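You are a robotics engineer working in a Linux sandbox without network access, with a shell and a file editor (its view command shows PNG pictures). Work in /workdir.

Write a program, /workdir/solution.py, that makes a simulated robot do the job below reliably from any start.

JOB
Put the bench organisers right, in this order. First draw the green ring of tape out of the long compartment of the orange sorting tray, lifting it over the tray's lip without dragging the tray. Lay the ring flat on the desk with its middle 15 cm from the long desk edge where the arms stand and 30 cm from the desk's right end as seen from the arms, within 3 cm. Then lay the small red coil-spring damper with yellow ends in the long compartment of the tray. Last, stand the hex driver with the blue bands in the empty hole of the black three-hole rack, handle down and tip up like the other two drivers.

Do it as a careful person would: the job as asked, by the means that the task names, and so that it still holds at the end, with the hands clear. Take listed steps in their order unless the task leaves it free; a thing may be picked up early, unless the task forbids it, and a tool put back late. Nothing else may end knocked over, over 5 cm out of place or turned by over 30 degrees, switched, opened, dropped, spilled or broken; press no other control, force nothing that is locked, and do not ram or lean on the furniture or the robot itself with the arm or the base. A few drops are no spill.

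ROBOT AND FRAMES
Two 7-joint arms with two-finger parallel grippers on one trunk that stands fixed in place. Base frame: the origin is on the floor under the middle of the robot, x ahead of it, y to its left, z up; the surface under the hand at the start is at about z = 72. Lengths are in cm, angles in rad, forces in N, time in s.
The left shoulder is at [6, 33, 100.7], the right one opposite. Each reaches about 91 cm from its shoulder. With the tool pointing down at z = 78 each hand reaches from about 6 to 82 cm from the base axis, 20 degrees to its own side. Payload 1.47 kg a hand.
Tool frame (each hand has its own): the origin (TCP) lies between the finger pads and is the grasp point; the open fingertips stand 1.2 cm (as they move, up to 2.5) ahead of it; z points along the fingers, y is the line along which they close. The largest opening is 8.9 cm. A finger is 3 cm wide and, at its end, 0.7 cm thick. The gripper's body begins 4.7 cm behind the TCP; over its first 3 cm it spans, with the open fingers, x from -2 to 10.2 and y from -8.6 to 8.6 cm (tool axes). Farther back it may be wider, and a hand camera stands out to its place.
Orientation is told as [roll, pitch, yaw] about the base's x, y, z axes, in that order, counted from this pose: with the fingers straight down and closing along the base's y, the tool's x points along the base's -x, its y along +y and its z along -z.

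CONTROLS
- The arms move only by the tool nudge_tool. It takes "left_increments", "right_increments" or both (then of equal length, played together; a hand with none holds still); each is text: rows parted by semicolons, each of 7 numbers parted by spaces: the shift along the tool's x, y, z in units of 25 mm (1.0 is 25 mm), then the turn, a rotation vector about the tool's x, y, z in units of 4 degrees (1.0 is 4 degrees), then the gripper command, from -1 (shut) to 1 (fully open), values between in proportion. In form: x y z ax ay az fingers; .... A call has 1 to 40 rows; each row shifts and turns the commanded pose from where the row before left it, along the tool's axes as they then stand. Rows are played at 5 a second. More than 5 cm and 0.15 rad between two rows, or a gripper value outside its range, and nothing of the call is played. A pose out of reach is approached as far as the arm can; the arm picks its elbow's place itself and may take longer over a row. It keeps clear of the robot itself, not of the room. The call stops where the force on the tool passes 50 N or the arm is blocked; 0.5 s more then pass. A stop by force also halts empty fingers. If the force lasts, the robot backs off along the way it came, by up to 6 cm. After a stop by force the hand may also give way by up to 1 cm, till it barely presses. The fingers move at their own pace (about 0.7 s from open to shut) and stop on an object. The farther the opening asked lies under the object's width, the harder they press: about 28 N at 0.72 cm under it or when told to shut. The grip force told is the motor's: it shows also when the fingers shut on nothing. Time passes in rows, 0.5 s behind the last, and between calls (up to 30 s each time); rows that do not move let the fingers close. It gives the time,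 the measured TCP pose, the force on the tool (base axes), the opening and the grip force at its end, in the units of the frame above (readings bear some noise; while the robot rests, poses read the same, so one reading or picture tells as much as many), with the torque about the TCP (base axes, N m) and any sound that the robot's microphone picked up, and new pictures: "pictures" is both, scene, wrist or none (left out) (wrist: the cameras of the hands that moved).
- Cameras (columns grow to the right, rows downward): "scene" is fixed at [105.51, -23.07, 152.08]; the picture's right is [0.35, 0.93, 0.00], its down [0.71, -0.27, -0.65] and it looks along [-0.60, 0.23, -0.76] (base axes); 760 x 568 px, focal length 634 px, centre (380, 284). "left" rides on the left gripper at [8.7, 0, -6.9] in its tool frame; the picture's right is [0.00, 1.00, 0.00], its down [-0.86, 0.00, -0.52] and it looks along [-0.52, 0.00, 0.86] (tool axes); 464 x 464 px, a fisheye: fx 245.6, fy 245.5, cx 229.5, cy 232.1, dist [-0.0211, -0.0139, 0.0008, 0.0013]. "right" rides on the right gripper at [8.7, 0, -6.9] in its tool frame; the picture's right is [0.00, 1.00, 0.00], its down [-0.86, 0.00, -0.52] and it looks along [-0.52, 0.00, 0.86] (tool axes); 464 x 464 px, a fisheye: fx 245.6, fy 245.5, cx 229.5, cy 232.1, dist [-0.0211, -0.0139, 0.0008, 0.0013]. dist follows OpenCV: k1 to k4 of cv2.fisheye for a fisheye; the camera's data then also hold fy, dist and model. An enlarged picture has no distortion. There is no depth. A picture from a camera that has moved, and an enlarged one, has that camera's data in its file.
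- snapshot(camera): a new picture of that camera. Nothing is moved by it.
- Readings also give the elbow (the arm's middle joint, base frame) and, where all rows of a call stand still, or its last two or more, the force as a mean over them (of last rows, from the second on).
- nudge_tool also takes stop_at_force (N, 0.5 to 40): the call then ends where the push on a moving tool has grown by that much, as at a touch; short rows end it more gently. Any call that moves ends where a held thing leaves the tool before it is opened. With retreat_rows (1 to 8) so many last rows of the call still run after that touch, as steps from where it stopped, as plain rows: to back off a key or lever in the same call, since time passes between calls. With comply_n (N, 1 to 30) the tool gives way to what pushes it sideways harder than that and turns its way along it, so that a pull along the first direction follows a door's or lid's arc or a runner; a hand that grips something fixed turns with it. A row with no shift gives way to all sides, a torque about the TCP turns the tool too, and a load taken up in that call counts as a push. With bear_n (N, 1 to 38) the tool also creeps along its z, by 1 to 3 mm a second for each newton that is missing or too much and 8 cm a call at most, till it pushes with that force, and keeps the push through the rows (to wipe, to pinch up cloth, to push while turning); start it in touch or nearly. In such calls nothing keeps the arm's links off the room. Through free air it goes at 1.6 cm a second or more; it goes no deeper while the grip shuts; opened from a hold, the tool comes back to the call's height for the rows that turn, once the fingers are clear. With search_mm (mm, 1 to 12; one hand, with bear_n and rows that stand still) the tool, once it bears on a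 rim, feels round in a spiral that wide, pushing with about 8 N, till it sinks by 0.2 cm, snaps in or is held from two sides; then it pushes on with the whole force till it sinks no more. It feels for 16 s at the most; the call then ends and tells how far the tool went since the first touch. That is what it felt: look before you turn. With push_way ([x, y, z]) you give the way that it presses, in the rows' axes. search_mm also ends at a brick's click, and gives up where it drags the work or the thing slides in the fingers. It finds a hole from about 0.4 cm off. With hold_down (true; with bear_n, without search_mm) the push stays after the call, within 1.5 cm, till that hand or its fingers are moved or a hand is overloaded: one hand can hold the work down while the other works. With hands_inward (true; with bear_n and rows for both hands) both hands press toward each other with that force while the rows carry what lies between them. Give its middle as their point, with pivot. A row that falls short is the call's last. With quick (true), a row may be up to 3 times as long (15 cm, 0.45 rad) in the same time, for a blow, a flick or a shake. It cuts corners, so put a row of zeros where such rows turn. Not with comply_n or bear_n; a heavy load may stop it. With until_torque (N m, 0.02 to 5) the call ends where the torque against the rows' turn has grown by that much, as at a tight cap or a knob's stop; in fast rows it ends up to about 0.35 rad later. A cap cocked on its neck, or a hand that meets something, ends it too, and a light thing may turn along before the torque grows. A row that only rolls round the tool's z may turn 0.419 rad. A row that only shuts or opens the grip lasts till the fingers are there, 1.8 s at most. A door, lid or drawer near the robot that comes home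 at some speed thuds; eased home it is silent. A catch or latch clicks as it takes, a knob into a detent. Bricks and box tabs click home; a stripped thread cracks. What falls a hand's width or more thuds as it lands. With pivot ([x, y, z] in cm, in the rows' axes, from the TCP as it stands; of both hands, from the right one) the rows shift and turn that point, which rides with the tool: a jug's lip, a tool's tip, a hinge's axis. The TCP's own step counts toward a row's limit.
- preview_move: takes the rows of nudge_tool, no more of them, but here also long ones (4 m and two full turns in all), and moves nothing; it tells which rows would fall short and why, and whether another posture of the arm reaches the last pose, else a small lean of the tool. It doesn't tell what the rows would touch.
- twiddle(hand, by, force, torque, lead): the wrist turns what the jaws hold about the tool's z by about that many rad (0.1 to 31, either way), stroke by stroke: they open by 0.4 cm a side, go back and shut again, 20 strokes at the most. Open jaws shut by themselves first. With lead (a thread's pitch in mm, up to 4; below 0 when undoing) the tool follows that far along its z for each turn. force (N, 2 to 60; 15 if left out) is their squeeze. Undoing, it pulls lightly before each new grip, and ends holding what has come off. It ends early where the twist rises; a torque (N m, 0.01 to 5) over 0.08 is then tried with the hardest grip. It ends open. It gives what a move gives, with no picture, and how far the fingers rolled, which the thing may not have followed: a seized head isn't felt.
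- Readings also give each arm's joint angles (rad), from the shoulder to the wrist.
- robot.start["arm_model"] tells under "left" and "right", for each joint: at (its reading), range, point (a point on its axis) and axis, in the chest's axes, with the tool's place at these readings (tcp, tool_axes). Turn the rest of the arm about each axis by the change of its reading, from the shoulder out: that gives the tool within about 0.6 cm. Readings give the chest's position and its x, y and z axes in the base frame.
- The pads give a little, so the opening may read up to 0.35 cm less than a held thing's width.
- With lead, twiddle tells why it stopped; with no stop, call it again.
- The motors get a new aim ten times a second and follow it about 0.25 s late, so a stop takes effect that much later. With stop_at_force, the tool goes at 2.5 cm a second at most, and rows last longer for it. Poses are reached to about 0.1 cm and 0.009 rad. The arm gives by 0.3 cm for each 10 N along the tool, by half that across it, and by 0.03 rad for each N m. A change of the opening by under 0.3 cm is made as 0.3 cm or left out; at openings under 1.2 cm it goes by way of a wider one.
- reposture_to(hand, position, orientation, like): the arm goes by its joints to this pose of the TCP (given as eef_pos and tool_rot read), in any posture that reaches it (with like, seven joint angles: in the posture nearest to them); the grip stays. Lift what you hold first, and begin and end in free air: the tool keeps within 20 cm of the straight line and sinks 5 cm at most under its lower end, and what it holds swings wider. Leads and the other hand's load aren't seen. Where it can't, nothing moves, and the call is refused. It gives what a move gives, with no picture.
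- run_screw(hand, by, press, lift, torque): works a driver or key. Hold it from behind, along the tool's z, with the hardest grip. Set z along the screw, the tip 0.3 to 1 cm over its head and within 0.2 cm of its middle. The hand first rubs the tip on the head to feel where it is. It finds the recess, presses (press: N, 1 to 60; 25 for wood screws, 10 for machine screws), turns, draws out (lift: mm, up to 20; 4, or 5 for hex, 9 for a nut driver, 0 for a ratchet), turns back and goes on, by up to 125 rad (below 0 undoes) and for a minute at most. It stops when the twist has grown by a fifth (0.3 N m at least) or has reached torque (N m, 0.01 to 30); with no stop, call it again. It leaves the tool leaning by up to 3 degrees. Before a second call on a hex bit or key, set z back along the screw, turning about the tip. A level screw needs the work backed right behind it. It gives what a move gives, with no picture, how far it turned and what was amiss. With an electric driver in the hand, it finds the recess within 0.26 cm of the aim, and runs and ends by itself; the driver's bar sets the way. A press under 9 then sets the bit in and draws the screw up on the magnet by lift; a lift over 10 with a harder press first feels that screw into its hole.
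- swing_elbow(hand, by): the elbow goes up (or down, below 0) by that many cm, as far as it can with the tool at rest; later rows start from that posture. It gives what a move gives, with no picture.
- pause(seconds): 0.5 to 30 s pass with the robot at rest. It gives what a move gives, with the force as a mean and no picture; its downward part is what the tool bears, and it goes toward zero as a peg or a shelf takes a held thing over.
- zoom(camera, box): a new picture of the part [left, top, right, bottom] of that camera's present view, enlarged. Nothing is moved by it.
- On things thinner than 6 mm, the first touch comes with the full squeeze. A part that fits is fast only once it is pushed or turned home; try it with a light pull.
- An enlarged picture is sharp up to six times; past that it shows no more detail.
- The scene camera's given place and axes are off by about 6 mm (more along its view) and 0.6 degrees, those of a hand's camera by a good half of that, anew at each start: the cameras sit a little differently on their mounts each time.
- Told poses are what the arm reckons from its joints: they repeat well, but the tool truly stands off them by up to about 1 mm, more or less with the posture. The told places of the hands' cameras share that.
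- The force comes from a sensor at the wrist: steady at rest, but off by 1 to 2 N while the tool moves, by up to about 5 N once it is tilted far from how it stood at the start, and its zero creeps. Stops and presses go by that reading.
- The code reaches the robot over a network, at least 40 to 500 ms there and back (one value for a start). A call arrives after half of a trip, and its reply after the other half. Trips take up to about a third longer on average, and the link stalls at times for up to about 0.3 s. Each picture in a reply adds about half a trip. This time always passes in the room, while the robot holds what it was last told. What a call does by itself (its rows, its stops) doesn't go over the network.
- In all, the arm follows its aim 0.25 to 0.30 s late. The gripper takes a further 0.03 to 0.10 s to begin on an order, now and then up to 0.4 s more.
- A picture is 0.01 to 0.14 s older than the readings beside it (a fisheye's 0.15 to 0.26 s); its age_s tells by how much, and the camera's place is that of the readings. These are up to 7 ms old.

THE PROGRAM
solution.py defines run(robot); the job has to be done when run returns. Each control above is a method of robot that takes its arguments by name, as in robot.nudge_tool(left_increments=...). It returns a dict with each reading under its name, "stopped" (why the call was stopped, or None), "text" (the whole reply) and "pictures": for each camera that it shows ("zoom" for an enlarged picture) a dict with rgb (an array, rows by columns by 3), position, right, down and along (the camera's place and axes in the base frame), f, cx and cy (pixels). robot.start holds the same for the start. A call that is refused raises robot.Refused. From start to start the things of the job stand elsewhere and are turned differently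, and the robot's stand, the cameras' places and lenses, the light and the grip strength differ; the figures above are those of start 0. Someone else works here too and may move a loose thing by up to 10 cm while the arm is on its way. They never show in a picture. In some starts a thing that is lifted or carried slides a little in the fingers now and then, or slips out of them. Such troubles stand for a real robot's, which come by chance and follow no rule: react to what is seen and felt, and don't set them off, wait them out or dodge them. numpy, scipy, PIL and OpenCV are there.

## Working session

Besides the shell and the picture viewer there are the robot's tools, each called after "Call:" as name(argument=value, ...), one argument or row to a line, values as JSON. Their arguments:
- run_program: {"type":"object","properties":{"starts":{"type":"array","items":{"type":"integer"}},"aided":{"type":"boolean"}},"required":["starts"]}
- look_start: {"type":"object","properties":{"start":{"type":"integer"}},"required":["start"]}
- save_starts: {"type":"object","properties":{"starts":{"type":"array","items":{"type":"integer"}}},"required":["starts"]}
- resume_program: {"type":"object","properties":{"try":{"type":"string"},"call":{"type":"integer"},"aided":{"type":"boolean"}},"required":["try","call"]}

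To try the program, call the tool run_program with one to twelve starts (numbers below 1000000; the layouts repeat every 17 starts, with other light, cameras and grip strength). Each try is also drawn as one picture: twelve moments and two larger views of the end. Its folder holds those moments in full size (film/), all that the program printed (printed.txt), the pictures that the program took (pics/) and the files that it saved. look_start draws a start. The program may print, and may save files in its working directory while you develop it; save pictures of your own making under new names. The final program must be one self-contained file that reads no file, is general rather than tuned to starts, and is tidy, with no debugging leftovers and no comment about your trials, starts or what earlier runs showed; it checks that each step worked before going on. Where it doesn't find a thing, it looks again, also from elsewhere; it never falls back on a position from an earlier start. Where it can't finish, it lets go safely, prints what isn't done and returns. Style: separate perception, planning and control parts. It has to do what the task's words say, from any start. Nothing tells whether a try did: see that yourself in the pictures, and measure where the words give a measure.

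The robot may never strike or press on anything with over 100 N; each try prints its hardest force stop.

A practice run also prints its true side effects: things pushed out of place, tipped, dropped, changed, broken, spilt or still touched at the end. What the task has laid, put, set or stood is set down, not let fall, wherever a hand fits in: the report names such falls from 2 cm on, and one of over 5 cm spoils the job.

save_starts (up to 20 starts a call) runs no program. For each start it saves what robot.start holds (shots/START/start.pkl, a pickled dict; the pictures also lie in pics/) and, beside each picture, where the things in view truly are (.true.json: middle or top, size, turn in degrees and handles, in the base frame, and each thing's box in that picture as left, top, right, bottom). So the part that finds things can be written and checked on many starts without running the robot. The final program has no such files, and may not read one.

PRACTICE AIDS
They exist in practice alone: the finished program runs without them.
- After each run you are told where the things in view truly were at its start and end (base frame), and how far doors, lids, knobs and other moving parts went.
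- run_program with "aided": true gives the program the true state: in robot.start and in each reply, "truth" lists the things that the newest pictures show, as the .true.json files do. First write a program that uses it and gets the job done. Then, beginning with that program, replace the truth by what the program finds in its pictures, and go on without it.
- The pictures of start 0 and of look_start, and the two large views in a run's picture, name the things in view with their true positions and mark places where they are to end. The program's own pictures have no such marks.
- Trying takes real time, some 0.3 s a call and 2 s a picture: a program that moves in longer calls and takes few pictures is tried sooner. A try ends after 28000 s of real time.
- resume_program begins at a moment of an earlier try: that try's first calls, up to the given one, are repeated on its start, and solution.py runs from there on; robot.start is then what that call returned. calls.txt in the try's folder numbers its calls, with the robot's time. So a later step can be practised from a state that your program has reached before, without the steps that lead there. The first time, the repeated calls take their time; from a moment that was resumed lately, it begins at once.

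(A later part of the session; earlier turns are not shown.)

Call:
run_program(
  starts=[104,105,106,107,108,109,110,111,112,113,114,116],
)

```text
start 104: the program ran to its end; ended at 221 s after 108 calls; force stops 0; side effects: none; picture: runs/039_start104/film.png
truly, at the start (base frame, cm): insulating tape middle [43.7, 10.0, 73.3], turned -90.0 degrees; desk front top [37.0, 38.0, 72.0], turned -90.0 degrees; spare damper middle [37.1, 52.1, 72.7], turned -93.0 degrees; sorting tray top [43.7, 10.0, 72.4], turned -90.0 degrees; blue banded hex driver middle [35.4, -22.0, 72.8], turned -90.0 degrees; left rack hole top [68.0, -28.8, 72.4], turned -90.0 degrees; rod end middle [38.1, 13.5, 72.6], turned -100.0 degrees; rod end middle [35.2, 14.0, 72.6], turned -70.0 degrees; rod end middle [37.5, 12.1, 72.6], turned -15.0 degrees; sorting tray middle [40.0, 10.0, 73.1], turned -90.0 degrees; bottle cap middle [67.5, -19.0, 82.7], turned -90.0 degrees; cleaning toothbrush middle [53.5, -20.0, 72.8], turned -87.0 degrees; ball bearing middle [38.0, 7.2, 72.6], turned -90.0 degrees; ball bearing middle [35.0, 8.0, 72.6], turned -90.0 degrees; ball bearing middle [36.0, 5.7, 72.6], turned -90.0 degrees; dusting brush middle [58.0, -20.0, 72.8], turned -82.0 degrees
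truly, at the end (base frame, cm): insulating tape middle [37.9, -9.6, 72.9], turned -90.0 degrees; desk front top [37.0, 38.0, 72.0], turned -90.0 degrees; spare damper middle [43.6, 10.1, 73.1], turned -90.0 degrees; sorting tray top [43.7, 10.0, 72.4], turned -90.0 degrees; blue banded hex driver middle [68.0, -28.7, 80.8], turned 72.0 degrees; left rack hole top [68.0, -28.8, 72.4], turned -90.0 degrees; large sealing ring middle [58.6, 66.3, 72.9], turned -90.0 degrees; small sealing ring middle [60.9, 66.5, 73.0], turned -89.0 degrees
truly, parts that move: charger start button slides from 0 (shut) to 2 (open) mm: -0 at the start, -0 to -0 on the way, -0 at the end; charger mode dial turns from -35 (shut) to 35 (open) degrees: 35 at the start, 35 to 35 on the way, 35 at the end; kitchen scale tare button slides from 0 (shut) to 2 (open) mm: -0 at the start, -0 to -0 on the way, -0 at the end
All three steps are done.

start 105: the program ran to its end; ended at 340 s after 218 calls; force stops 0; side effects: none; picture: runs/039_start105/film.png
truly, at the start (base frame, cm): insulating tape middle [43.7, 15.0, 73.3], turned -90.0 degrees; desk front top [37.0, 43.0, 72.0], turned -90.0 degrees; spare damper middle [32.5, 28.2, 72.7], turned 178.0 degrees; sorting tray top [43.7, 15.0, 72.4], turned -90.0 degrees; blue banded hex driver middle [35.4, -17.0, 72.8], turned -90.0 degrees; left rack hole top [68.0, -23.8, 72.4], turned -90.0 degrees; charger mode dial middle [69.2, 26.4, 77.0], turned to 35.0 degrees (shut -35.0, open 35.0); charger start button middle [69.2, 23.1, 76.2], slid to -0.0 (shut 0.0, open 0.2); cell checker middle [58.0, 16.0, 73.2], turned -98.0 degrees; battery charger middle [72.0, 28.0, 74.6], turned -90.0 degrees;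 balance board middle [63.5, 32.5, 72.8], turned -90.0 degrees; measuring cup middle [67.5, 7.5, 75.0], turned -90.0 degrees; balance board lead middle [66.4, 36.3, 72.4]; wheel nut middle [58.4, 37.6, 72.7], turned -30.0 degrees; wheel nut middle [56.6, 37.6, 72.7], turned -70.0 degrees; parts dish middle [57.5, 38.4, 72.8], turned -90.0 degrees
truly, at the end (base frame, cm): insulating tape middle [37.7, -5.3, 72.9], turned -86.0 degrees; desk front top [37.0, 43.0, 72.0], turned -90.0 degrees; spare damper middle [44.0, 15.0, 73.1], turned 91.0 degrees; sorting tray top [43.7, 15.0, 72.4], turned -90.0 degrees; blue banded hex driver middle [68.0, -23.9, 80.8], turned 88.0 degrees; left rack hole top [68.0, -23.8, 72.4], turned -90.0 degrees; wheel nut middle [56.6, 39.3, 72.7], turned -90.0 degrees; wheel nut middle [56.6, 37.6, 72.7], turned -70.0 degrees; parts dish middle [57.5, 38.4, 72.8], turned -90.0 degrees; wheel nut middle [58.4, 39.3, 72.7], turned -50.0 degrees; large sealing ring middle [58.6, 71.3, 72.9], turned -90.0 degrees; wheel nut middle [58.4, 37.6, 72.7], turned -30.0 degrees
truly, parts that move: charger mode dial turns from -35 (shut) to 35 (open) degrees: 35 at the start, 35 to 35 on the way, 35 at the end; charger start button slides from 0 (shut) to 2 (open) mm: -0 at the start, -0 to -0 on the way, -0 at the end; kitchen scale tare button slides from 0 (shut) to 2 (open) mm: -0 at the start, -0 to -0 on the way, -0 at the end
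Setback: stopped in row 1 (left hand): the held thing left the tool
Setback: stopped in row 23 (left hand): the held thing left the tool
Setback: stopped in row 5 (right hand): the held thing left the tool
Setback: the fingers came down on something
All three steps are done.

start 106: the program ran to its end; ended at 172 s after 109 calls; force stops 0; side effects: none; picture: runs/039_start106/film.png
truly, at the start (base frame, cm): insulating tape middle [38.7, 10.0, 73.3], turned -90.0 degrees; desk front top [32.0, 38.0, 72.0], turned -90.0 degrees; spare damper middle [41.0, 36.1, 72.7], turned -95.0 degrees; sorting tray top [38.7, 10.0, 72.4], turned -90.0 degrees; blue banded hex driver middle [30.4, -22.0, 72.8], turned -90.0 degrees; left rack hole top [63.0, -28.8, 72.4], turned -90.0 degrees; bottle cap middle [62.5, -19.0, 82.7], turned -90.0 degrees; red banded hex driver middle [63.0, -32.0, 80.8], turned -90.0 degrees; silver banded hex driver middle [63.0, -35.2, 80.8], turned -90.0 degrees; dusting brush middle [53.0, -20.0, 72.8], turned -82.0 degrees; cleaning toothbrush middle [48.5, -20.0, 72.8], turned -87.0 degrees; driver rack middle [63.0, -32.0, 74.5], turned -90.0 degrees; shock oil bottle middle [62.5, -19.0, 77.6], turned -90.0 degrees; cell checker middle [53.0, 11.0, 73.2], turned -98.0 degrees; sorting tray middle [35.0, 10.0, 73.1], turned -90.0 degrees; rod end middle [33.1, 13.5, 72.6], turned -100.0 degrees
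truly, at the end (base frame, cm): insulating tape middle [32.9, -9.6, 72.9], turned -90.0 degrees; desk front top [32.0, 38.0, 72.0], turned -90.0 degrees; spare damper middle [38.8, 10.0, 73.1], turned -91.0 degrees; sorting tray top [38.7, 10.0, 72.4], turned -90.0 degrees; blue banded hex driver middle [63.1, -28.9, 80.8], turned 75.0 degrees; left rack hole top [63.0, -28.8, 72.4], turned -90.0 degrees; large sealing ring middle [53.6, 66.3, 72.9], turned -90.0 degrees; socket spanner middle [57.1, 69.7, 73.2], turned -125.0 degrees; wheel nut middle [51.6, 34.3, 72.7], turned -90.0 degrees; motor mount middle [55.0, 73.1, 73.2], turned -110.0 degrees; bag zip strip middle [61.1, 58.5, 72.5], turned -90.0 degrees; wheel nut middle [51.6, 32.6, 72.7], turned -70.0 degrees; wheel nut middle [53.4, 34.3, 72.7], turned -50.0 degrees; parts dish middle [52.5, 33.4, 72.8], turned -90.0 degrees; wheel nut middle [53.4, 32.6, 72.7], turned -30.0 degrees; foam tape pad middle [55.5, 77.9, 73.2], turned -118.0 degrees
truly, parts that move: kitchen scale tare button slides from 0 (shut) to 2 (open) mm: -0 at the start, -0 to -0 on the way, -0 at the end; charger start button slides from 0 (shut) to 2 (open) mm: -0 at the start, -0 to -0 on the way, -0 at the end; charger mode dial turns from -35 (shut) to 35 (open) degrees: 35 at the start, 35 to 35 on the way, 35 at the end
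All three steps are done.

start 107: the program ran to its end; ended at 167 s after 111 calls; force stops 0; side effects: none; picture: runs/039_start107/film.png
truly, at the start (base frame, cm): insulating tape middle [43.7, 15.0, 73.3], turned -90.0 degrees; desk front top [37.0, 43.0, 72.0], turned -90.0 degrees; spare damper middle [42.1, 28.4, 72.7], turned 107.0 degrees; sorting tray top [43.7, 15.0, 72.4], turned -90.0 degrees; blue banded hex driver middle [35.4, -17.0, 72.8], turned -90.0 degrees; left rack hole top [68.0, -23.8, 72.4], turned -90.0 degrees; bottle cap middle [67.5, -14.0, 82.7], turned -90.0 degrees; red banded hex driver middle [68.0, -27.0, 80.8], turned -90.0 degrees; silver banded hex driver middle [68.0, -30.2, 80.8], turned -90.0 degrees; dusting brush middle [58.0, -15.0, 72.8], turned -82.0 degrees; cleaning toothbrush middle [53.5, -15.0, 72.8], turned -87.0 degrees; driver rack middle [68.0, -27.0, 74.5], turned -90.0 degrees; shock oil bottle middle [67.5, -14.0, 77.6], turned -90.0 degrees; charger start button middle [69.2, 23.1, 76.2], slid to -0.0 (shut 0.0, open 0.2); charger mode dial middle [69.2, 26.4, 77.0], turned to 35.0 degrees (shut -35.0, open 35.0); cell checker middle [58.0, 16.0, 73.2], turned -98.0 degrees
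truly, at the end (base frame, cm): insulating tape middle [37.9, -4.4, 72.9], turned -90.0 degrees; desk front top [37.0, 43.0, 72.0], turned -90.0 degrees; spare damper middle [43.8, 15.0, 73.1], turned 90.0 degrees; sorting tray top [43.7, 14.9, 72.4], turned -90.0 degrees; blue banded hex driver middle [68.0, -23.8, 80.8], turned 87.0 degrees; left rack hole top [68.0, -23.8, 72.4], turned -90.0 degrees; wheel nut middle [56.6, 39.3, 72.7], turned -90.0 degrees; wheel nut middle [56.6, 37.6, 72.7], turned -70.0 degrees; parts dish middle [57.5, 38.4, 72.8], turned -90.0 degrees; wheel nut middle [58.4, 39.3, 72.7], turned -50.0 degrees; large sealing ring middle [58.6, 71.3, 72.9], turned -90.0 degrees; wheel nut middle [58.4, 37.6, 72.7], turned -30.0 degrees
truly, parts that move: charger start button slides from 0 (shut) to 2 (open) mm: -0 at the start, -0 to -0 on the way, -0 at the end; charger mode dial turns from -35 (shut) to 35 (open) degrees: 35 at the start, 35 to 35 on the way, 35 at the end; kitchen scale tare button slides from 0 (shut) to 2 (open) mm: -0 at the start, -0 to -0 on the way, -0 at the end
All three steps are done.

start 108: the program ran to its end; ended at 274 s after 153 calls; force stops 0; side effects: none; picture: runs/039_start108/film.png
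truly, at the start (base frame, cm): insulating tape middle [38.7, 10.0, 73.3], turned -90.0 degrees; desk front top [32.0, 38.0, 72.0], turned -90.0 degrees; spare damper middle [40.3, 25.9, 72.7], turned 19.0 degrees; sorting tray top [38.7, 10.0, 72.4], turned -90.0 degrees; blue banded hex driver middle [30.4, -22.0, 72.8], turned -90.0 degrees; left rack hole top [63.0, -28.8, 72.4], turned -90.0 degrees; charger mode dial middle [64.2, 21.4, 77.0], turned to 35.0 degrees (shut -35.0, open 35.0); charger start button middle [64.2, 18.1, 76.2], slid to -0.0 (shut 0.0, open 0.2); bottle cap middle [62.5, -19.0, 82.7], turned -90.0 degrees; battery charger middle [67.0, 23.0, 74.6], turned -90.0 degrees; cell checker middle [53.0, 11.0, 73.2], turned -98.0 degrees; red banded hex driver middle [63.0, -32.0, 80.8], turned -90.0 degrees; silver banded hex driver middle [63.0, -35.2, 80.8], turned -90.0 degrees; balance board middle [58.5, 27.5, 72.8], turned -90.0 degrees; wheel nut middle [53.4, 32.6, 72.7], turned -30.0 degrees; balance board lead middle [61.4, 31.3, 72.4]
truly, at the end (base frame, cm): insulating tape middle [33.4, -9.5, 72.9], turned -96.0 degrees; desk front top [32.0, 38.0, 72.0], turned -90.0 degrees; spare damper middle [38.8, 9.9, 73.1], turned 89.0 degrees; sorting tray top [38.7, 10.0, 72.4], turned -90.0 degrees; blue banded hex driver middle [62.8, -28.8, 80.8], turned 88.0 degrees; left rack hole top [63.0, -28.8, 72.4], turned -90.0 degrees; large sealing ring middle [53.6, 66.3, 72.9], turned -90.0 degrees; wheel nut middle [51.6, 34.3, 72.7], turned -90.0 degrees; socket spanner middle [57.1, 69.7, 73.2], turned -125.0 degrees; motor mount middle [55.0, 73.1, 73.2], turned -110.0 degrees; bag zip strip middle [61.1, 58.5, 72.5], turned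 -90.0 degrees; wheel nut middle [51.6, 32.6, 72.7], turned -70.0 degrees; wheel nut middle [53.4, 34.3, 72.7], turned -50.0 degrees; parts dish middle [52.5, 33.4, 72.8], turned -90.0 degrees; wheel nut middle [53.4, 32.6, 72.7], turned -30.0 degrees; foam tape pad middle [55.5, 77.9, 73.2], turned -118.0 degrees
truly, parts that move: charger mode dial turns from -35 (shut) to 35 (open) degrees: 35 at the start, 35 to 35 on the way, 35 at the end; charger start button slides from 0 (shut) to 2 (open) mm: -0 at the start, -0 to -0 on the way, -0 at the end; kitchen scale tare button slides from 0 (shut) to 2 (open) mm: -0 at the start, -0 to -0 on the way, -0 at the end
Setback: stopped in row 5 (left hand): the held thing left the tool
All three steps are done.

start 109: the program ran to its end; ended at 167 s after 102 calls; force stops 0; side effects: none; picture: runs/039_start109/film.png
truly, at the start (base frame, cm): insulating tape middle [38.7, 15.0, 73.3], turned -90.0 degrees; desk front top [32.0, 43.0, 72.0], turned -90.0 degrees; spare damper middle [35.3, 28.8, 72.7], turned 136.0 degrees; sorting tray top [38.7, 15.0, 72.4], turned -90.0 degrees; blue banded hex driver middle [30.4, -17.0, 72.8], turned -90.0 degrees; left rack hole top [63.0, -23.8, 72.4], turned -90.0 degrees; bottle cap middle [62.5, -14.0, 82.7], turned -90.0 degrees; charger mode dial middle [64.2, 26.4, 77.0], turned to 35.0 degrees (shut -35.0, open 35.0); cell checker middle [53.0, 16.0, 73.2], turned -98.0 degrees; charger start button middle [64.2, 23.1, 76.2], slid to -0.0 (shut 0.0, open 0.2); cleaning toothbrush middle [48.5, -15.0, 72.8], turned -87.0 degrees; balance board middle [58.5, 32.5, 72.8], turned -90.0 degrees; wheel nut middle [51.6, 37.6, 72.7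], turned -70.0 degrees; sorting tray middle [35.0, 15.0, 73.1], turned -90.0 degrees; dusting brush middle [53.0, -15.0, 72.8], turned -82.0 degrees; rod end middle [33.1, 18.5, 72.6], turned -100.0 degrees
truly, at the end (base frame, cm): insulating tape middle [33.0, -4.5, 72.9], turned -90.0 degrees; desk front top [32.0, 43.0, 72.0], turned -90.0 degrees; spare damper middle [38.6, 15.0, 73.1], turned 91.0 degrees; sorting tray top [38.7, 15.0, 72.4], turned -90.0 degrees; blue banded hex driver middle [63.1, -23.7, 80.8], turned 74.0 degrees; left rack hole top [63.0, -23.8, 72.4], turned -90.0 degrees; wheel nut middle [51.6, 39.3, 72.7], turned -90.0 degrees; wheel nut middle [51.6, 37.6, 72.7], turned -70.0 degrees; parts dish middle [52.5, 38.4, 72.8], turned -90.0 degrees; large sealing ring middle [53.6, 71.3, 72.9], turned -90.0 degrees; bag zip strip middle [61.1, 63.5, 72.5], turned -90.0 degrees; socket spanner middle [57.1, 74.7, 73.2], turned -125.0 degrees; motor mount middle [55.0, 78.1, 73.2], turned -110.0 degrees
truly, parts that move: charger mode dial turns from -35 (shut) to 35 (open) degrees: 35 at the start, 35 to 35 on the way, 35 at the end; charger start button slides from 0 (shut) to 2 (open) mm: -0 at the start, -0 to -0 on the way, -0 at the end; kitchen scale tare button slides from 0 (shut) to 2 (open) mm: -0 at the start, -0 to -0 on the way, -0 at the end
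All three steps are done.

start 110: the program ran to its end; ended at 225 s after 111 calls; force stops 0; side effects: none; picture: runs/039_start110/film.png
truly, at the start (base frame, cm): insulating tape middle [38.7, 10.0, 73.3], turned -90.0 degrees; desk front top [32.0, 38.0, 72.0], turned -90.0 degrees; spare damper middle [27.5, 29.6, 72.7], turned 133.0 degrees; sorting tray top [38.7, 10.0, 72.4], turned -90.0 degrees; blue banded hex driver middle [30.4, -22.0, 72.8], turned -90.0 degrees; left rack hole top [63.0, -28.8, 72.4], turned -90.0 degrees; bottle cap middle [62.5, -19.0, 82.7], turned -90.0 degrees; red banded hex driver middle [63.0, -32.0, 80.8], turned -90.0 degrees; silver banded hex driver middle [63.0, -35.2, 80.8], turned -90.0 degrees; driver rack middle [63.0, -32.0, 74.5], turned -90.0 degrees; shock oil bottle middle [62.5, -19.0, 77.6], turned -90.0 degrees; dusting brush middle [53.0, -20.0, 72.8], turned -82.0 degrees; cell checker middle [53.0, 11.0, 73.2], turned -98.0 degrees; cleaning toothbrush middle [48.5, -20.0, 72.8], turned -87.0 degrees; charger mode dial middle [64.2, 21.4, 77.0], turned to 35.0 degrees (shut -35.0, open 35.0); charger start button middle [64.2, 18.1, 76.2], slid to -0.0 (shut 0.0, open 0.2)
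truly, at the end (base frame, cm): insulating tape middle [32.9, -9.3, 72.9], turned -90.0 degrees; desk front top [32.0, 38.0, 72.0], turned -90.0 degrees; spare damper middle [38.7, 10.0, 73.1], turned 89.0 degrees; sorting tray top [38.7, 10.0, 72.4], turned -90.0 degrees; blue banded hex driver middle [63.1, -28.7, 80.8], turned 75.0 degrees; left rack hole top [63.0, -28.8, 72.4], turned -90.0 degrees; large sealing ring middle [53.6, 66.3, 72.9], turned -90.0 degrees; socket spanner middle [57.1, 69.7, 73.2], turned -125.0 degrees; motor mount middle [55.0, 73.1, 73.2], turned -110.0 degrees; bag zip strip middle [61.1, 58.5, 72.5], turned -90.0 degrees; wheel nut middle [51.6, 32.6, 72.7], turned -70.0 degrees; parts dish middle [52.5, 33.4, 72.8], turned -90.0 degrees; foam tape pad middle [55.5, 77.9, 73.2], turned -118.0 degrees
truly, parts that move: charger mode dial turns from -35 (shut) to 35 (open) degrees: 35 at the start, 35 to 35 on the way, 35 at the end; charger start button slides from 0 (shut) to 2 (open) mm: -0 at the start, -0 to -0 on the way, -0 at the end; kitchen scale tare button slides from 0 (shut) to 2 (open) mm: -0 at the start, -0 to -0 on the way, -0 at the end
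All three steps are done.

start 111: the program ran to its end; ended at 186 s after 113 calls; force stops 0; side effects: none; picture: runs/039_start111/film.png
truly, at the start (base frame, cm): insulating tape middle [38.7, 10.0, 73.3], turned -90.0 degrees; desk front top [32.0, 38.0, 72.0], turned -90.0 degrees; spare damper middle [30.1, 23.1, 72.7], turned -154.0 degrees; sorting tray top [38.7, 10.0, 72.4], turned -90.0 degrees; blue banded hex driver middle [30.4, -22.0, 72.8], turned -90.0 degrees; left rack hole top [63.0, -28.8, 72.4], turned -90.0 degrees; charger mode dial middle [64.2, 21.4, 77.0], turned to 35.0 degrees (shut -35.0, open 35.0); charger start button middle [64.2, 18.1, 76.2], slid to -0.0 (shut 0.0, open 0.2); battery charger middle [67.0, 23.0, 74.6], turned -90.0 degrees; balance board middle [58.5, 27.5, 72.8], turned -90.0 degrees; cell checker middle [53.0, 11.0, 73.2], turned -98.0 degrees; balance board lead middle [61.4, 31.3, 72.4]; measuring cup middle [62.5, 2.5, 75.0], turned -90.0 degrees; wheel nut middle [53.4, 32.6, 72.7], turned -30.0 degrees; charger mains plug middle [82.3, 12.0, 78.6], turned -90.0 degrees; wheel nut middle [51.6, 32.6, 72.7], turned -70.0 degrees
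truly, at the end (base frame, cm): insulating tape middle [33.1, -9.7, 72.9], turned -95.0 degrees; desk front top [32.0, 38.0, 72.0], turned -90.0 degrees; spare damper middle [38.9, 9.7, 73.1], turned -90.0 degrees; sorting tray top [38.7, 10.0, 72.4], turned -90.0 degrees; blue banded hex driver middle [63.1, -28.7, 80.8], turned 88.0 degrees; left rack hole top [63.0, -28.8, 72.4], turned -90.0 degrees; large sealing ring middle [53.6, 66.3, 72.9], turned -90.0 degrees; socket spanner middle [57.1, 69.7, 73.2], turned -125.0 degrees; wheel nut middle [51.6, 34.3, 72.7], turned -90.0 degrees; motor mount middle [55.0, 73.1, 73.2], turned -110.0 degrees; bag zip strip middle [61.1, 58.5, 72.5], turned -90.0 degrees; wheel nut middle [51.6, 32.6, 72.7], turned -70.0 degrees; wheel nut middle [53.4, 34.3, 72.7], turned -50.0 degrees; parts dish middle [52.5, 33.4, 72.8], turned -90.0 degrees; wheel nut middle [53.4, 32.6, 72.7], turned -30.0 degrees; foam tape pad middle [55.5, 77.9, 73.2], turned -118.0 degrees
truly, parts that move: charger mode dial turns from -35 (shut) to 35 (open) degrees: 35 at the start, 35 to 35 on the way, 35 at the end; charger start button slides from 0 (shut) to 2 (open) mm: -0 at the start, -0 to -0 on the way, -0 at the end; kitchen scale tare button slides from 0 (shut) to 2 (open) mm: -0 at the start, -0 to -0 on the way, -0 at the end
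All three steps are done.

start 112: the program ran to its end; ended at 243 s after 132 calls; force stops 0; side effects: none; picture: runs/039_start112/film.png
truly, at the start (base frame, cm): insulating tape middle [38.7, 0.0, 73.3], turned -90.0 degrees; desk front top [32.0, 28.0, 72.0], turned -90.0 degrees; spare damper middle [23.6, 32.3, 72.7], turned -74.0 degrees; sorting tray top [38.7, 0.0, 72.4], turned -90.0 degrees; blue banded hex driver middle [30.4, -32.0, 72.8], turned -90.0 degrees; left rack hole top [63.0, -38.8, 72.4], turned -90.0 degrees; bottle cap middle [62.5, -29.0, 82.7], turned -90.0 degrees; cell checker middle [53.0, 1.0, 73.2], turned -98.0 degrees; charger mode dial middle [64.2, 11.4, 77.0], turned to 35.0 degrees (shut -35.0, open 35.0); charger start button middle [64.2, 8.1, 76.2], slid to -0.0 (shut 0.0, open 0.2); cleaning toothbrush middle [48.5, -30.0, 72.8], turned -87.0 degrees; rod end middle [33.1, 3.5, 72.6], turned -100.0 degrees; sorting tray middle [35.0, 0.0, 73.1], turned -90.0 degrees; wheel nut middle [51.6, 22.6, 72.7], turned -70.0 degrees; rod end middle [32.5, 2.1, 72.6], turned -15.0 degrees; wheel nut middle [53.4, 22.6, 72.7], turned -30.0 degrees
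truly, at the end (base frame, cm): insulating tape middle [32.8, -19.6, 72.9], turned -90.0 degrees; desk front top [32.0, 28.0, 72.0], turned -90.0 degrees; spare damper middle [38.7, -0.3, 73.1], turned -92.0 degrees; sorting tray top [38.7, 0.0, 72.4], turned -90.0 degrees; blue banded hex driver middle [63.3, -38.6, 80.8], turned 89.0 degrees; left rack hole top [63.1, -38.8, 72.4], turned -91.0 degrees; large sealing ring middle [53.6, 56.3, 72.9], turned -90.0 degrees; motor mount middle [55.0, 63.1, 73.2], turned -110.0 degrees; socket spanner middle [57.1, 59.7, 73.2], turned -125.0 degrees; foam tape pad middle [55.5, 67.9, 73.2], turned -118.0 degrees; silver banded hex driver middle [63.0, -45.2, 80.8], turned -91.0 degrees; red banded hex driver middle [63.1, -42.0, 80.8], turned -91.0 degrees; spares bag film middle [61.0, 66.2, 73.8], its own corners [[50.2, 83.5, 73.0], [50.2, 48.9, 72.5], [71.9, 48.9, 72.5], [71.9, 83.5, 73.0]], 93% lying open; bag zip strip middle [61.1, 48.5, 72.5], turned -90.0 degrees; gear cover middle [55.8, 74.5, 73.3], turned -110.0 degrees; foam strip middle [59.1, 71.0, 73.3], turned -82.0 degrees
truly, parts that move: charger mode dial turns from -35 (shut) to 35 (open) degrees: 35 at the start, 35 to 35 on the way, 35 at the end; charger start button slides from 0 (shut) to 2 (open) mm: -0 at the start, -0 to -0 on the way, -0 at the end; kitchen scale tare button slides from 0 (shut) to 2 (open) mm: -0 at the start, -0 to -0 on the way, -0 at the end
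Setback: the blue-banded driver is not where it was seen
All three steps are done.

start 113: the program ran to its end; ended at 180 s after 109 calls; force stops 0; side effects: none; picture: runs/039_start113/film.png
truly, at the start (base frame, cm): insulating tape middle [43.7, 15.0, 73.3], turned -90.0 degrees; desk front top [37.0, 43.0, 72.0], turned -90.0 degrees; spare damper middle [32.9, 43.8, 72.7], turned -44.0 degrees; sorting tray top [43.7, 15.0, 72.4], turned -90.0 degrees; blue banded hex driver middle [35.4, -17.0, 72.8], turned -90.0 degrees; left rack hole top [68.0, -23.8, 72.4], turned -90.0 degrees; rod end middle [38.1, 18.5, 72.6], turned -100.0 degrees; rod end middle [37.5, 17.1, 72.6], turned -15.0 degrees; rod end middle [35.2, 19.0, 72.6], turned -70.0 degrees; sorting tray middle [40.0, 15.0, 73.1], turned -90.0 degrees; bottle cap middle [67.5, -14.0, 82.7], turned -90.0 degrees; wheel nut middle [56.6, 37.6, 72.7], turned -70.0 degrees; wheel nut middle [56.6, 39.3, 72.7], turned -90.0 degrees; wheel nut middle [58.4, 37.6, 72.7], turned -30.0 degrees; cell checker middle [58.0, 16.0, 73.2], turned -98.0 degrees; parts dish middle [57.5, 38.4, 72.8], turned -90.0 degrees
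truly, at the end (base frame, cm): insulating tape middle [37.7, -4.7, 72.9], turned -90.0 degrees; desk front top [37.0, 43.0, 72.0], turned -90.0 degrees; spare damper middle [43.7, 14.9, 73.1], turned -90.0 degrees; sorting tray top [43.7, 15.0, 72.4], turned -90.0 degrees; blue banded hex driver middle [68.1, -23.8, 80.8], turned 73.0 degrees; left rack hole top [68.0, -23.8, 72.4], turned -90.0 degrees; wheel nut middle [56.6, 39.3, 72.7], turned -90.0 degrees; wheel nut middle [56.6, 37.6, 72.7], turned -70.0 degrees; parts dish middle [57.5, 38.4, 72.8], turned -90.0 degrees; wheel nut middle [58.4, 39.3, 72.7], turned -50.0 degrees; large sealing ring middle [58.6, 71.3, 72.9], turned -90.0 degrees; wheel nut middle [58.4, 37.6, 72.7], turned -30.0 degrees
truly, parts that move: charger start button slides from 0 (shut) to 2 (open) mm: -0 at the start, -0 to -0 on the way, -0 at the end; charger mode dial turns from -35 (shut) to 35 (open) degrees: 35 at the start, 35 to 35 on the way, 35 at the end; kitchen scale tare button slides from 0 (shut) to 2 (open) mm: -0 at the start, -0 to -0 on the way, -0 at the end
All three steps are done.

start 114: the program ran to its end; ended at 240 s after 154 calls; force stops 0; side effects: none; picture: runs/039_start114/film.png
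truly, at the start (base frame, cm): insulating tape middle [38.7, 15.0, 73.3], turned -90.0 degrees; desk front top [32.0, 43.0, 72.0], turned -90.0 degrees; spare damper middle [23.7, 41.2, 72.7], turned -141.0 degrees; sorting tray top [38.7, 15.0, 72.4], turned -90.0 degrees; blue banded hex driver middle [30.4, -17.0, 72.8], turned -90.0 degrees; left rack hole top [63.0, -23.8, 72.4], turned -90.0 degrees; bottle cap middle [62.5, -14.0, 82.7], turned -90.0 degrees; shock oil bottle middle [62.5, -14.0, 77.6], turned -90.0 degrees; wheel nut middle [53.4, 37.6, 72.7], turned -30.0 degrees; wheel nut middle [51.6, 37.6, 72.7], turned -70.0 degrees; charger mode dial middle [64.2, 26.4, 77.0], turned to 35.0 degrees (shut -35.0, open 35.0); dusting brush middle [53.0, -15.0, 72.8], turned -82.0 degrees; wheel nut middle [53.4, 39.3, 72.7], turned -50.0 degrees; wheel nut middle [51.6, 39.3, 72.7], turned -90.0 degrees; parts dish middle [52.5, 38.4, 72.8], turned -90.0 degrees; red banded hex driver middle [63.0, -27.0, 80.8], turned -90.0 degrees
truly, at the end (base frame, cm): insulating tape middle [32.6, -4.9, 72.9], turned -90.0 degrees; desk front top [32.0, 43.0, 72.0], turned -90.0 degrees; spare damper middle [38.7, 15.0, 73.1], turned -90.0 degrees; sorting tray top [38.7, 15.0, 72.4], turned -90.0 degrees; blue banded hex driver middle [63.0, -23.7, 80.8], turned 87.0 degrees; left rack hole top [63.0, -23.8, 72.4], turned -90.0 degrees; wheel nut middle [51.6, 39.3, 72.7], turned -90.0 degrees; wheel nut middle [51.6, 37.6, 72.7], turned -70.0 degrees; wheel nut middle [53.4, 39.3, 72.7], turned -50.0 degrees; parts dish middle [52.5, 38.4, 72.8], turned -90.0 degrees; large sealing ring middle [53.6, 71.3, 72.9], turned -90.0 degrees; wheel nut middle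 [53.4, 37.6, 72.7], turned -30.0 degrees; bag zip strip middle [61.1, 63.5, 72.5], turned -90.0 degrees; socket spanner middle [57.1, 74.7, 73.2], turned -125.0 degrees; motor mount middle [55.0, 78.1, 73.2], turned -110.0 degrees
truly, parts that move: charger mode dial turns from -35 (shut) to 35 (open) degrees: 35 at the start, 35 to 35 on the way, 35 at the end; kitchen scale tare button slides from 0 (shut) to 2 (open) mm: -0 at the start, -0 to -0 on the way, -0 at the end; charger start button slides from 0 (shut) to 2 (open) mm: -0 at the start, -0 to -0 on the way, -0 at the end
Setback: the blue-banded driver is not where it was seen
All three steps are done.

start 116: the program ran to its end; ended at 242 s after 147 calls; force stops 0; side effects: none; picture: runs/039_start116/film.png
truly, at the start (base frame, cm): insulating tape middle [69.8, 15.1, 73.3], turned -135.0 degrees; desk front top [84.8, 39.6, 72.0], turned -135.0 degrees; spare damper middle [74.4, 43.2, 72.7], turned -59.0 degrees; sorting tray top [69.8, 15.1, 72.4], turned -135.0 degrees; blue banded hex driver middle [41.3, -1.7, 72.8], turned -135.0 degrees; left rack hole top [59.5, -29.5, 72.4], turned -135.0 degrees; ball bearing middle [61.3, 17.5, 72.6], turned -135.0 degrees; ball bearing middle [62.2, 19.8, 72.6], turned -135.0 degrees; bottle cap middle [66.1, -22.3, 82.7], turned -135.0 degrees; ball bearing middle [63.8, 17.1, 72.6], turned -135.0 degrees; red banded hex driver middle [57.3, -31.8, 80.8], turned -135.0 degrees; rod end middle [66.9, 20.9, 72.6], turned -60.0 degrees; silver banded hex driver middle [55.0, -34.1, 80.8], turned -135.0 degrees; cleaning toothbrush middle [55.5, -13.1, 72.8], turned -132.0 degrees; dusting brush middle [58.7, -16.3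, 72.8], turned -127.0 degrees; sorting tray middle [67.2, 17.7, 73.1], turned -135.0 degrees
truly, at the end (base frame, cm): insulating tape middle [51.4, 5.1, 72.9], turned -140.0 degrees; desk front top [84.8, 39.6, 72.0], turned -135.0 degrees; spare damper middle [69.7, 14.9, 73.1], turned -134.0 degrees; sorting tray top [69.8, 15.1, 72.4], turned -135.0 degrees; blue banded hex driver middle [59.3, -29.5, 80.8], turned 45.0 degrees; left rack hole top [59.5, -29.5, 72.4], turned -135.0 degrees; silver banded hex driver middle [55.0, -34.1, 80.8], turned -135.0 degrees; red banded hex driver middle [57.3, -31.8, 80.8], turned -135.0 degrees
truly, parts that move: kitchen scale tare button slides from 0 (shut) to 2 (open) mm: -0 at the start, -0 to -0 on the way, -0 at the end; charger start button slides from 0 (shut) to 2 (open) mm: -0 at the start, -0 to -0 on the way, -0 at the end
Setback: the blue-banded driver is not where it was seen
Setback: stopped in row 17 (left hand): the held thing left the tool
All three steps are done.
```

```bash
cd /workdir && cmp solution.py solution_v8.py; wc -l solution.py; ls runs | tail -15; ls runs/039_start105; cat runs/039_start105/printed.txt | tail -40
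```

```text
1578 solution.py
038_start5
038_start61
038_start99
039_start104
039_start105
039_start106
039_start107
039_start108
039_start109
039_start110
039_start111
039_start112
039_start113
039_start114
039_start116
calls.txt
film
film.png
pics
printed.txt
solution.py
Setback: stopped in row 1 (left hand): the held thing left the tool
Setback: stopped in row 23 (left hand): the held thing left the tool
Setback: stopped in row 5 (right hand): the held thing left the tool
Setback: the fingers came down on something
All three steps are done.
```

View /workdir/runs/039_start105/film.png

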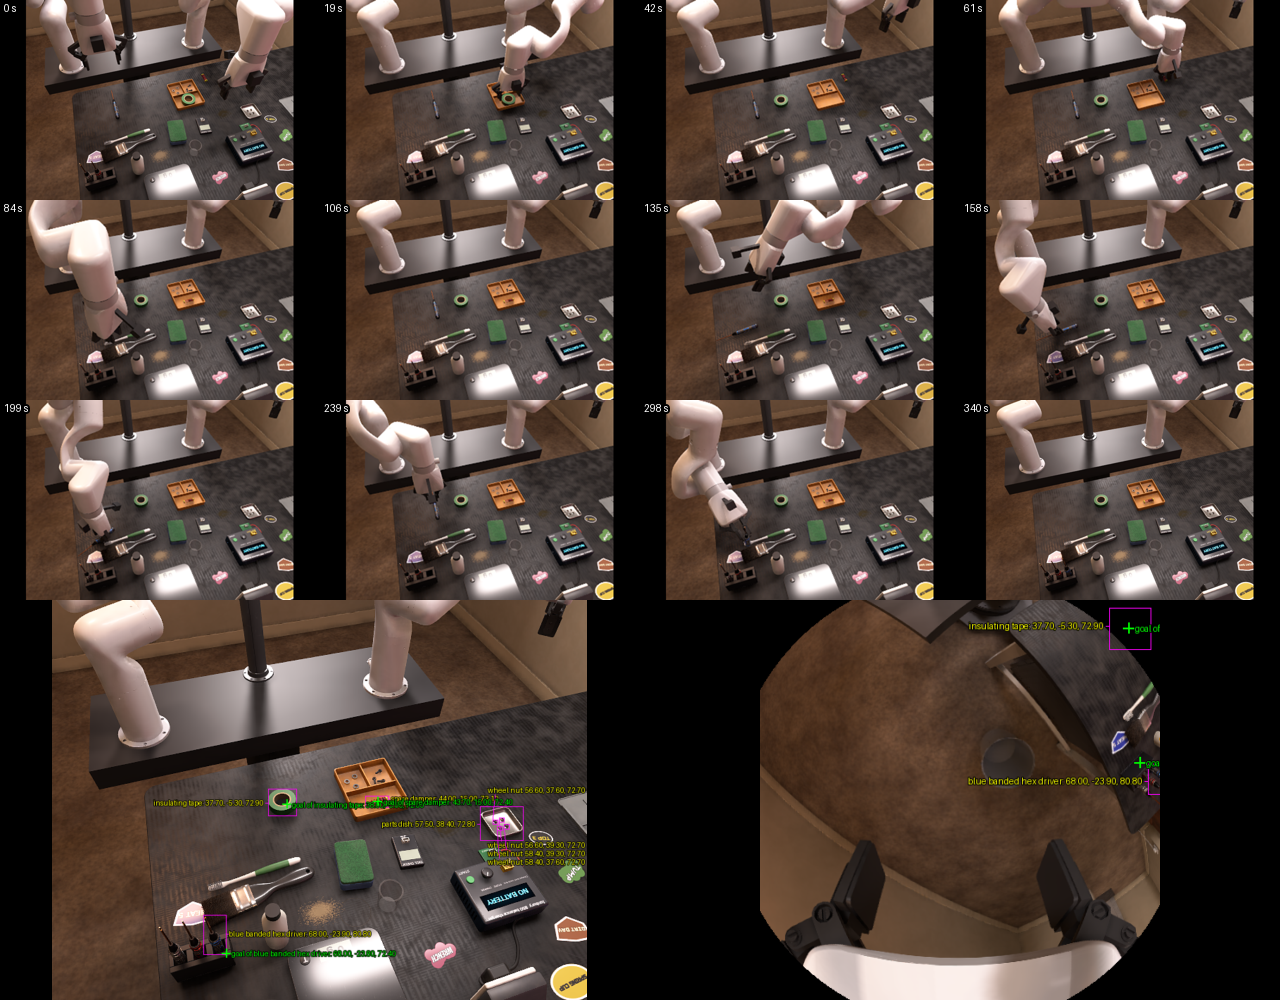

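```bash
cd /workdir && for s in 105 108 116; do echo "== $s"; cat runs/039_start$s/printed.txt; grep -n -i "left the tool" runs/039_start$s/calls.txt | cut -c1-220; wc -l runs/039_start$s/calls.txt; done; cmp runs/039_start105/solution.py solution.py && echo same
```

```text
== 105
Setback: stopped in row 1 (left hand): the held thing left the tool
Setback: stopped in row 23 (left hand): the held thing left the tool
Setback: stopped in row 5 (right hand): the held thing left the tool
Setback: the fingers came down on something
All three steps are done.
218 runs/039_start105/calls.txt
== 108
Setback: stopped in row 5 (left hand): the held thing left the tool
All three steps are done.
153 runs/039_start108/calls.txt
== 116
Setback: the blue-banded driver is not where it was seen
Setback: stopped in row 17 (left hand): the held thing left the tool
All three steps are done.
147 runs/039_start116/calls.txt
same
```

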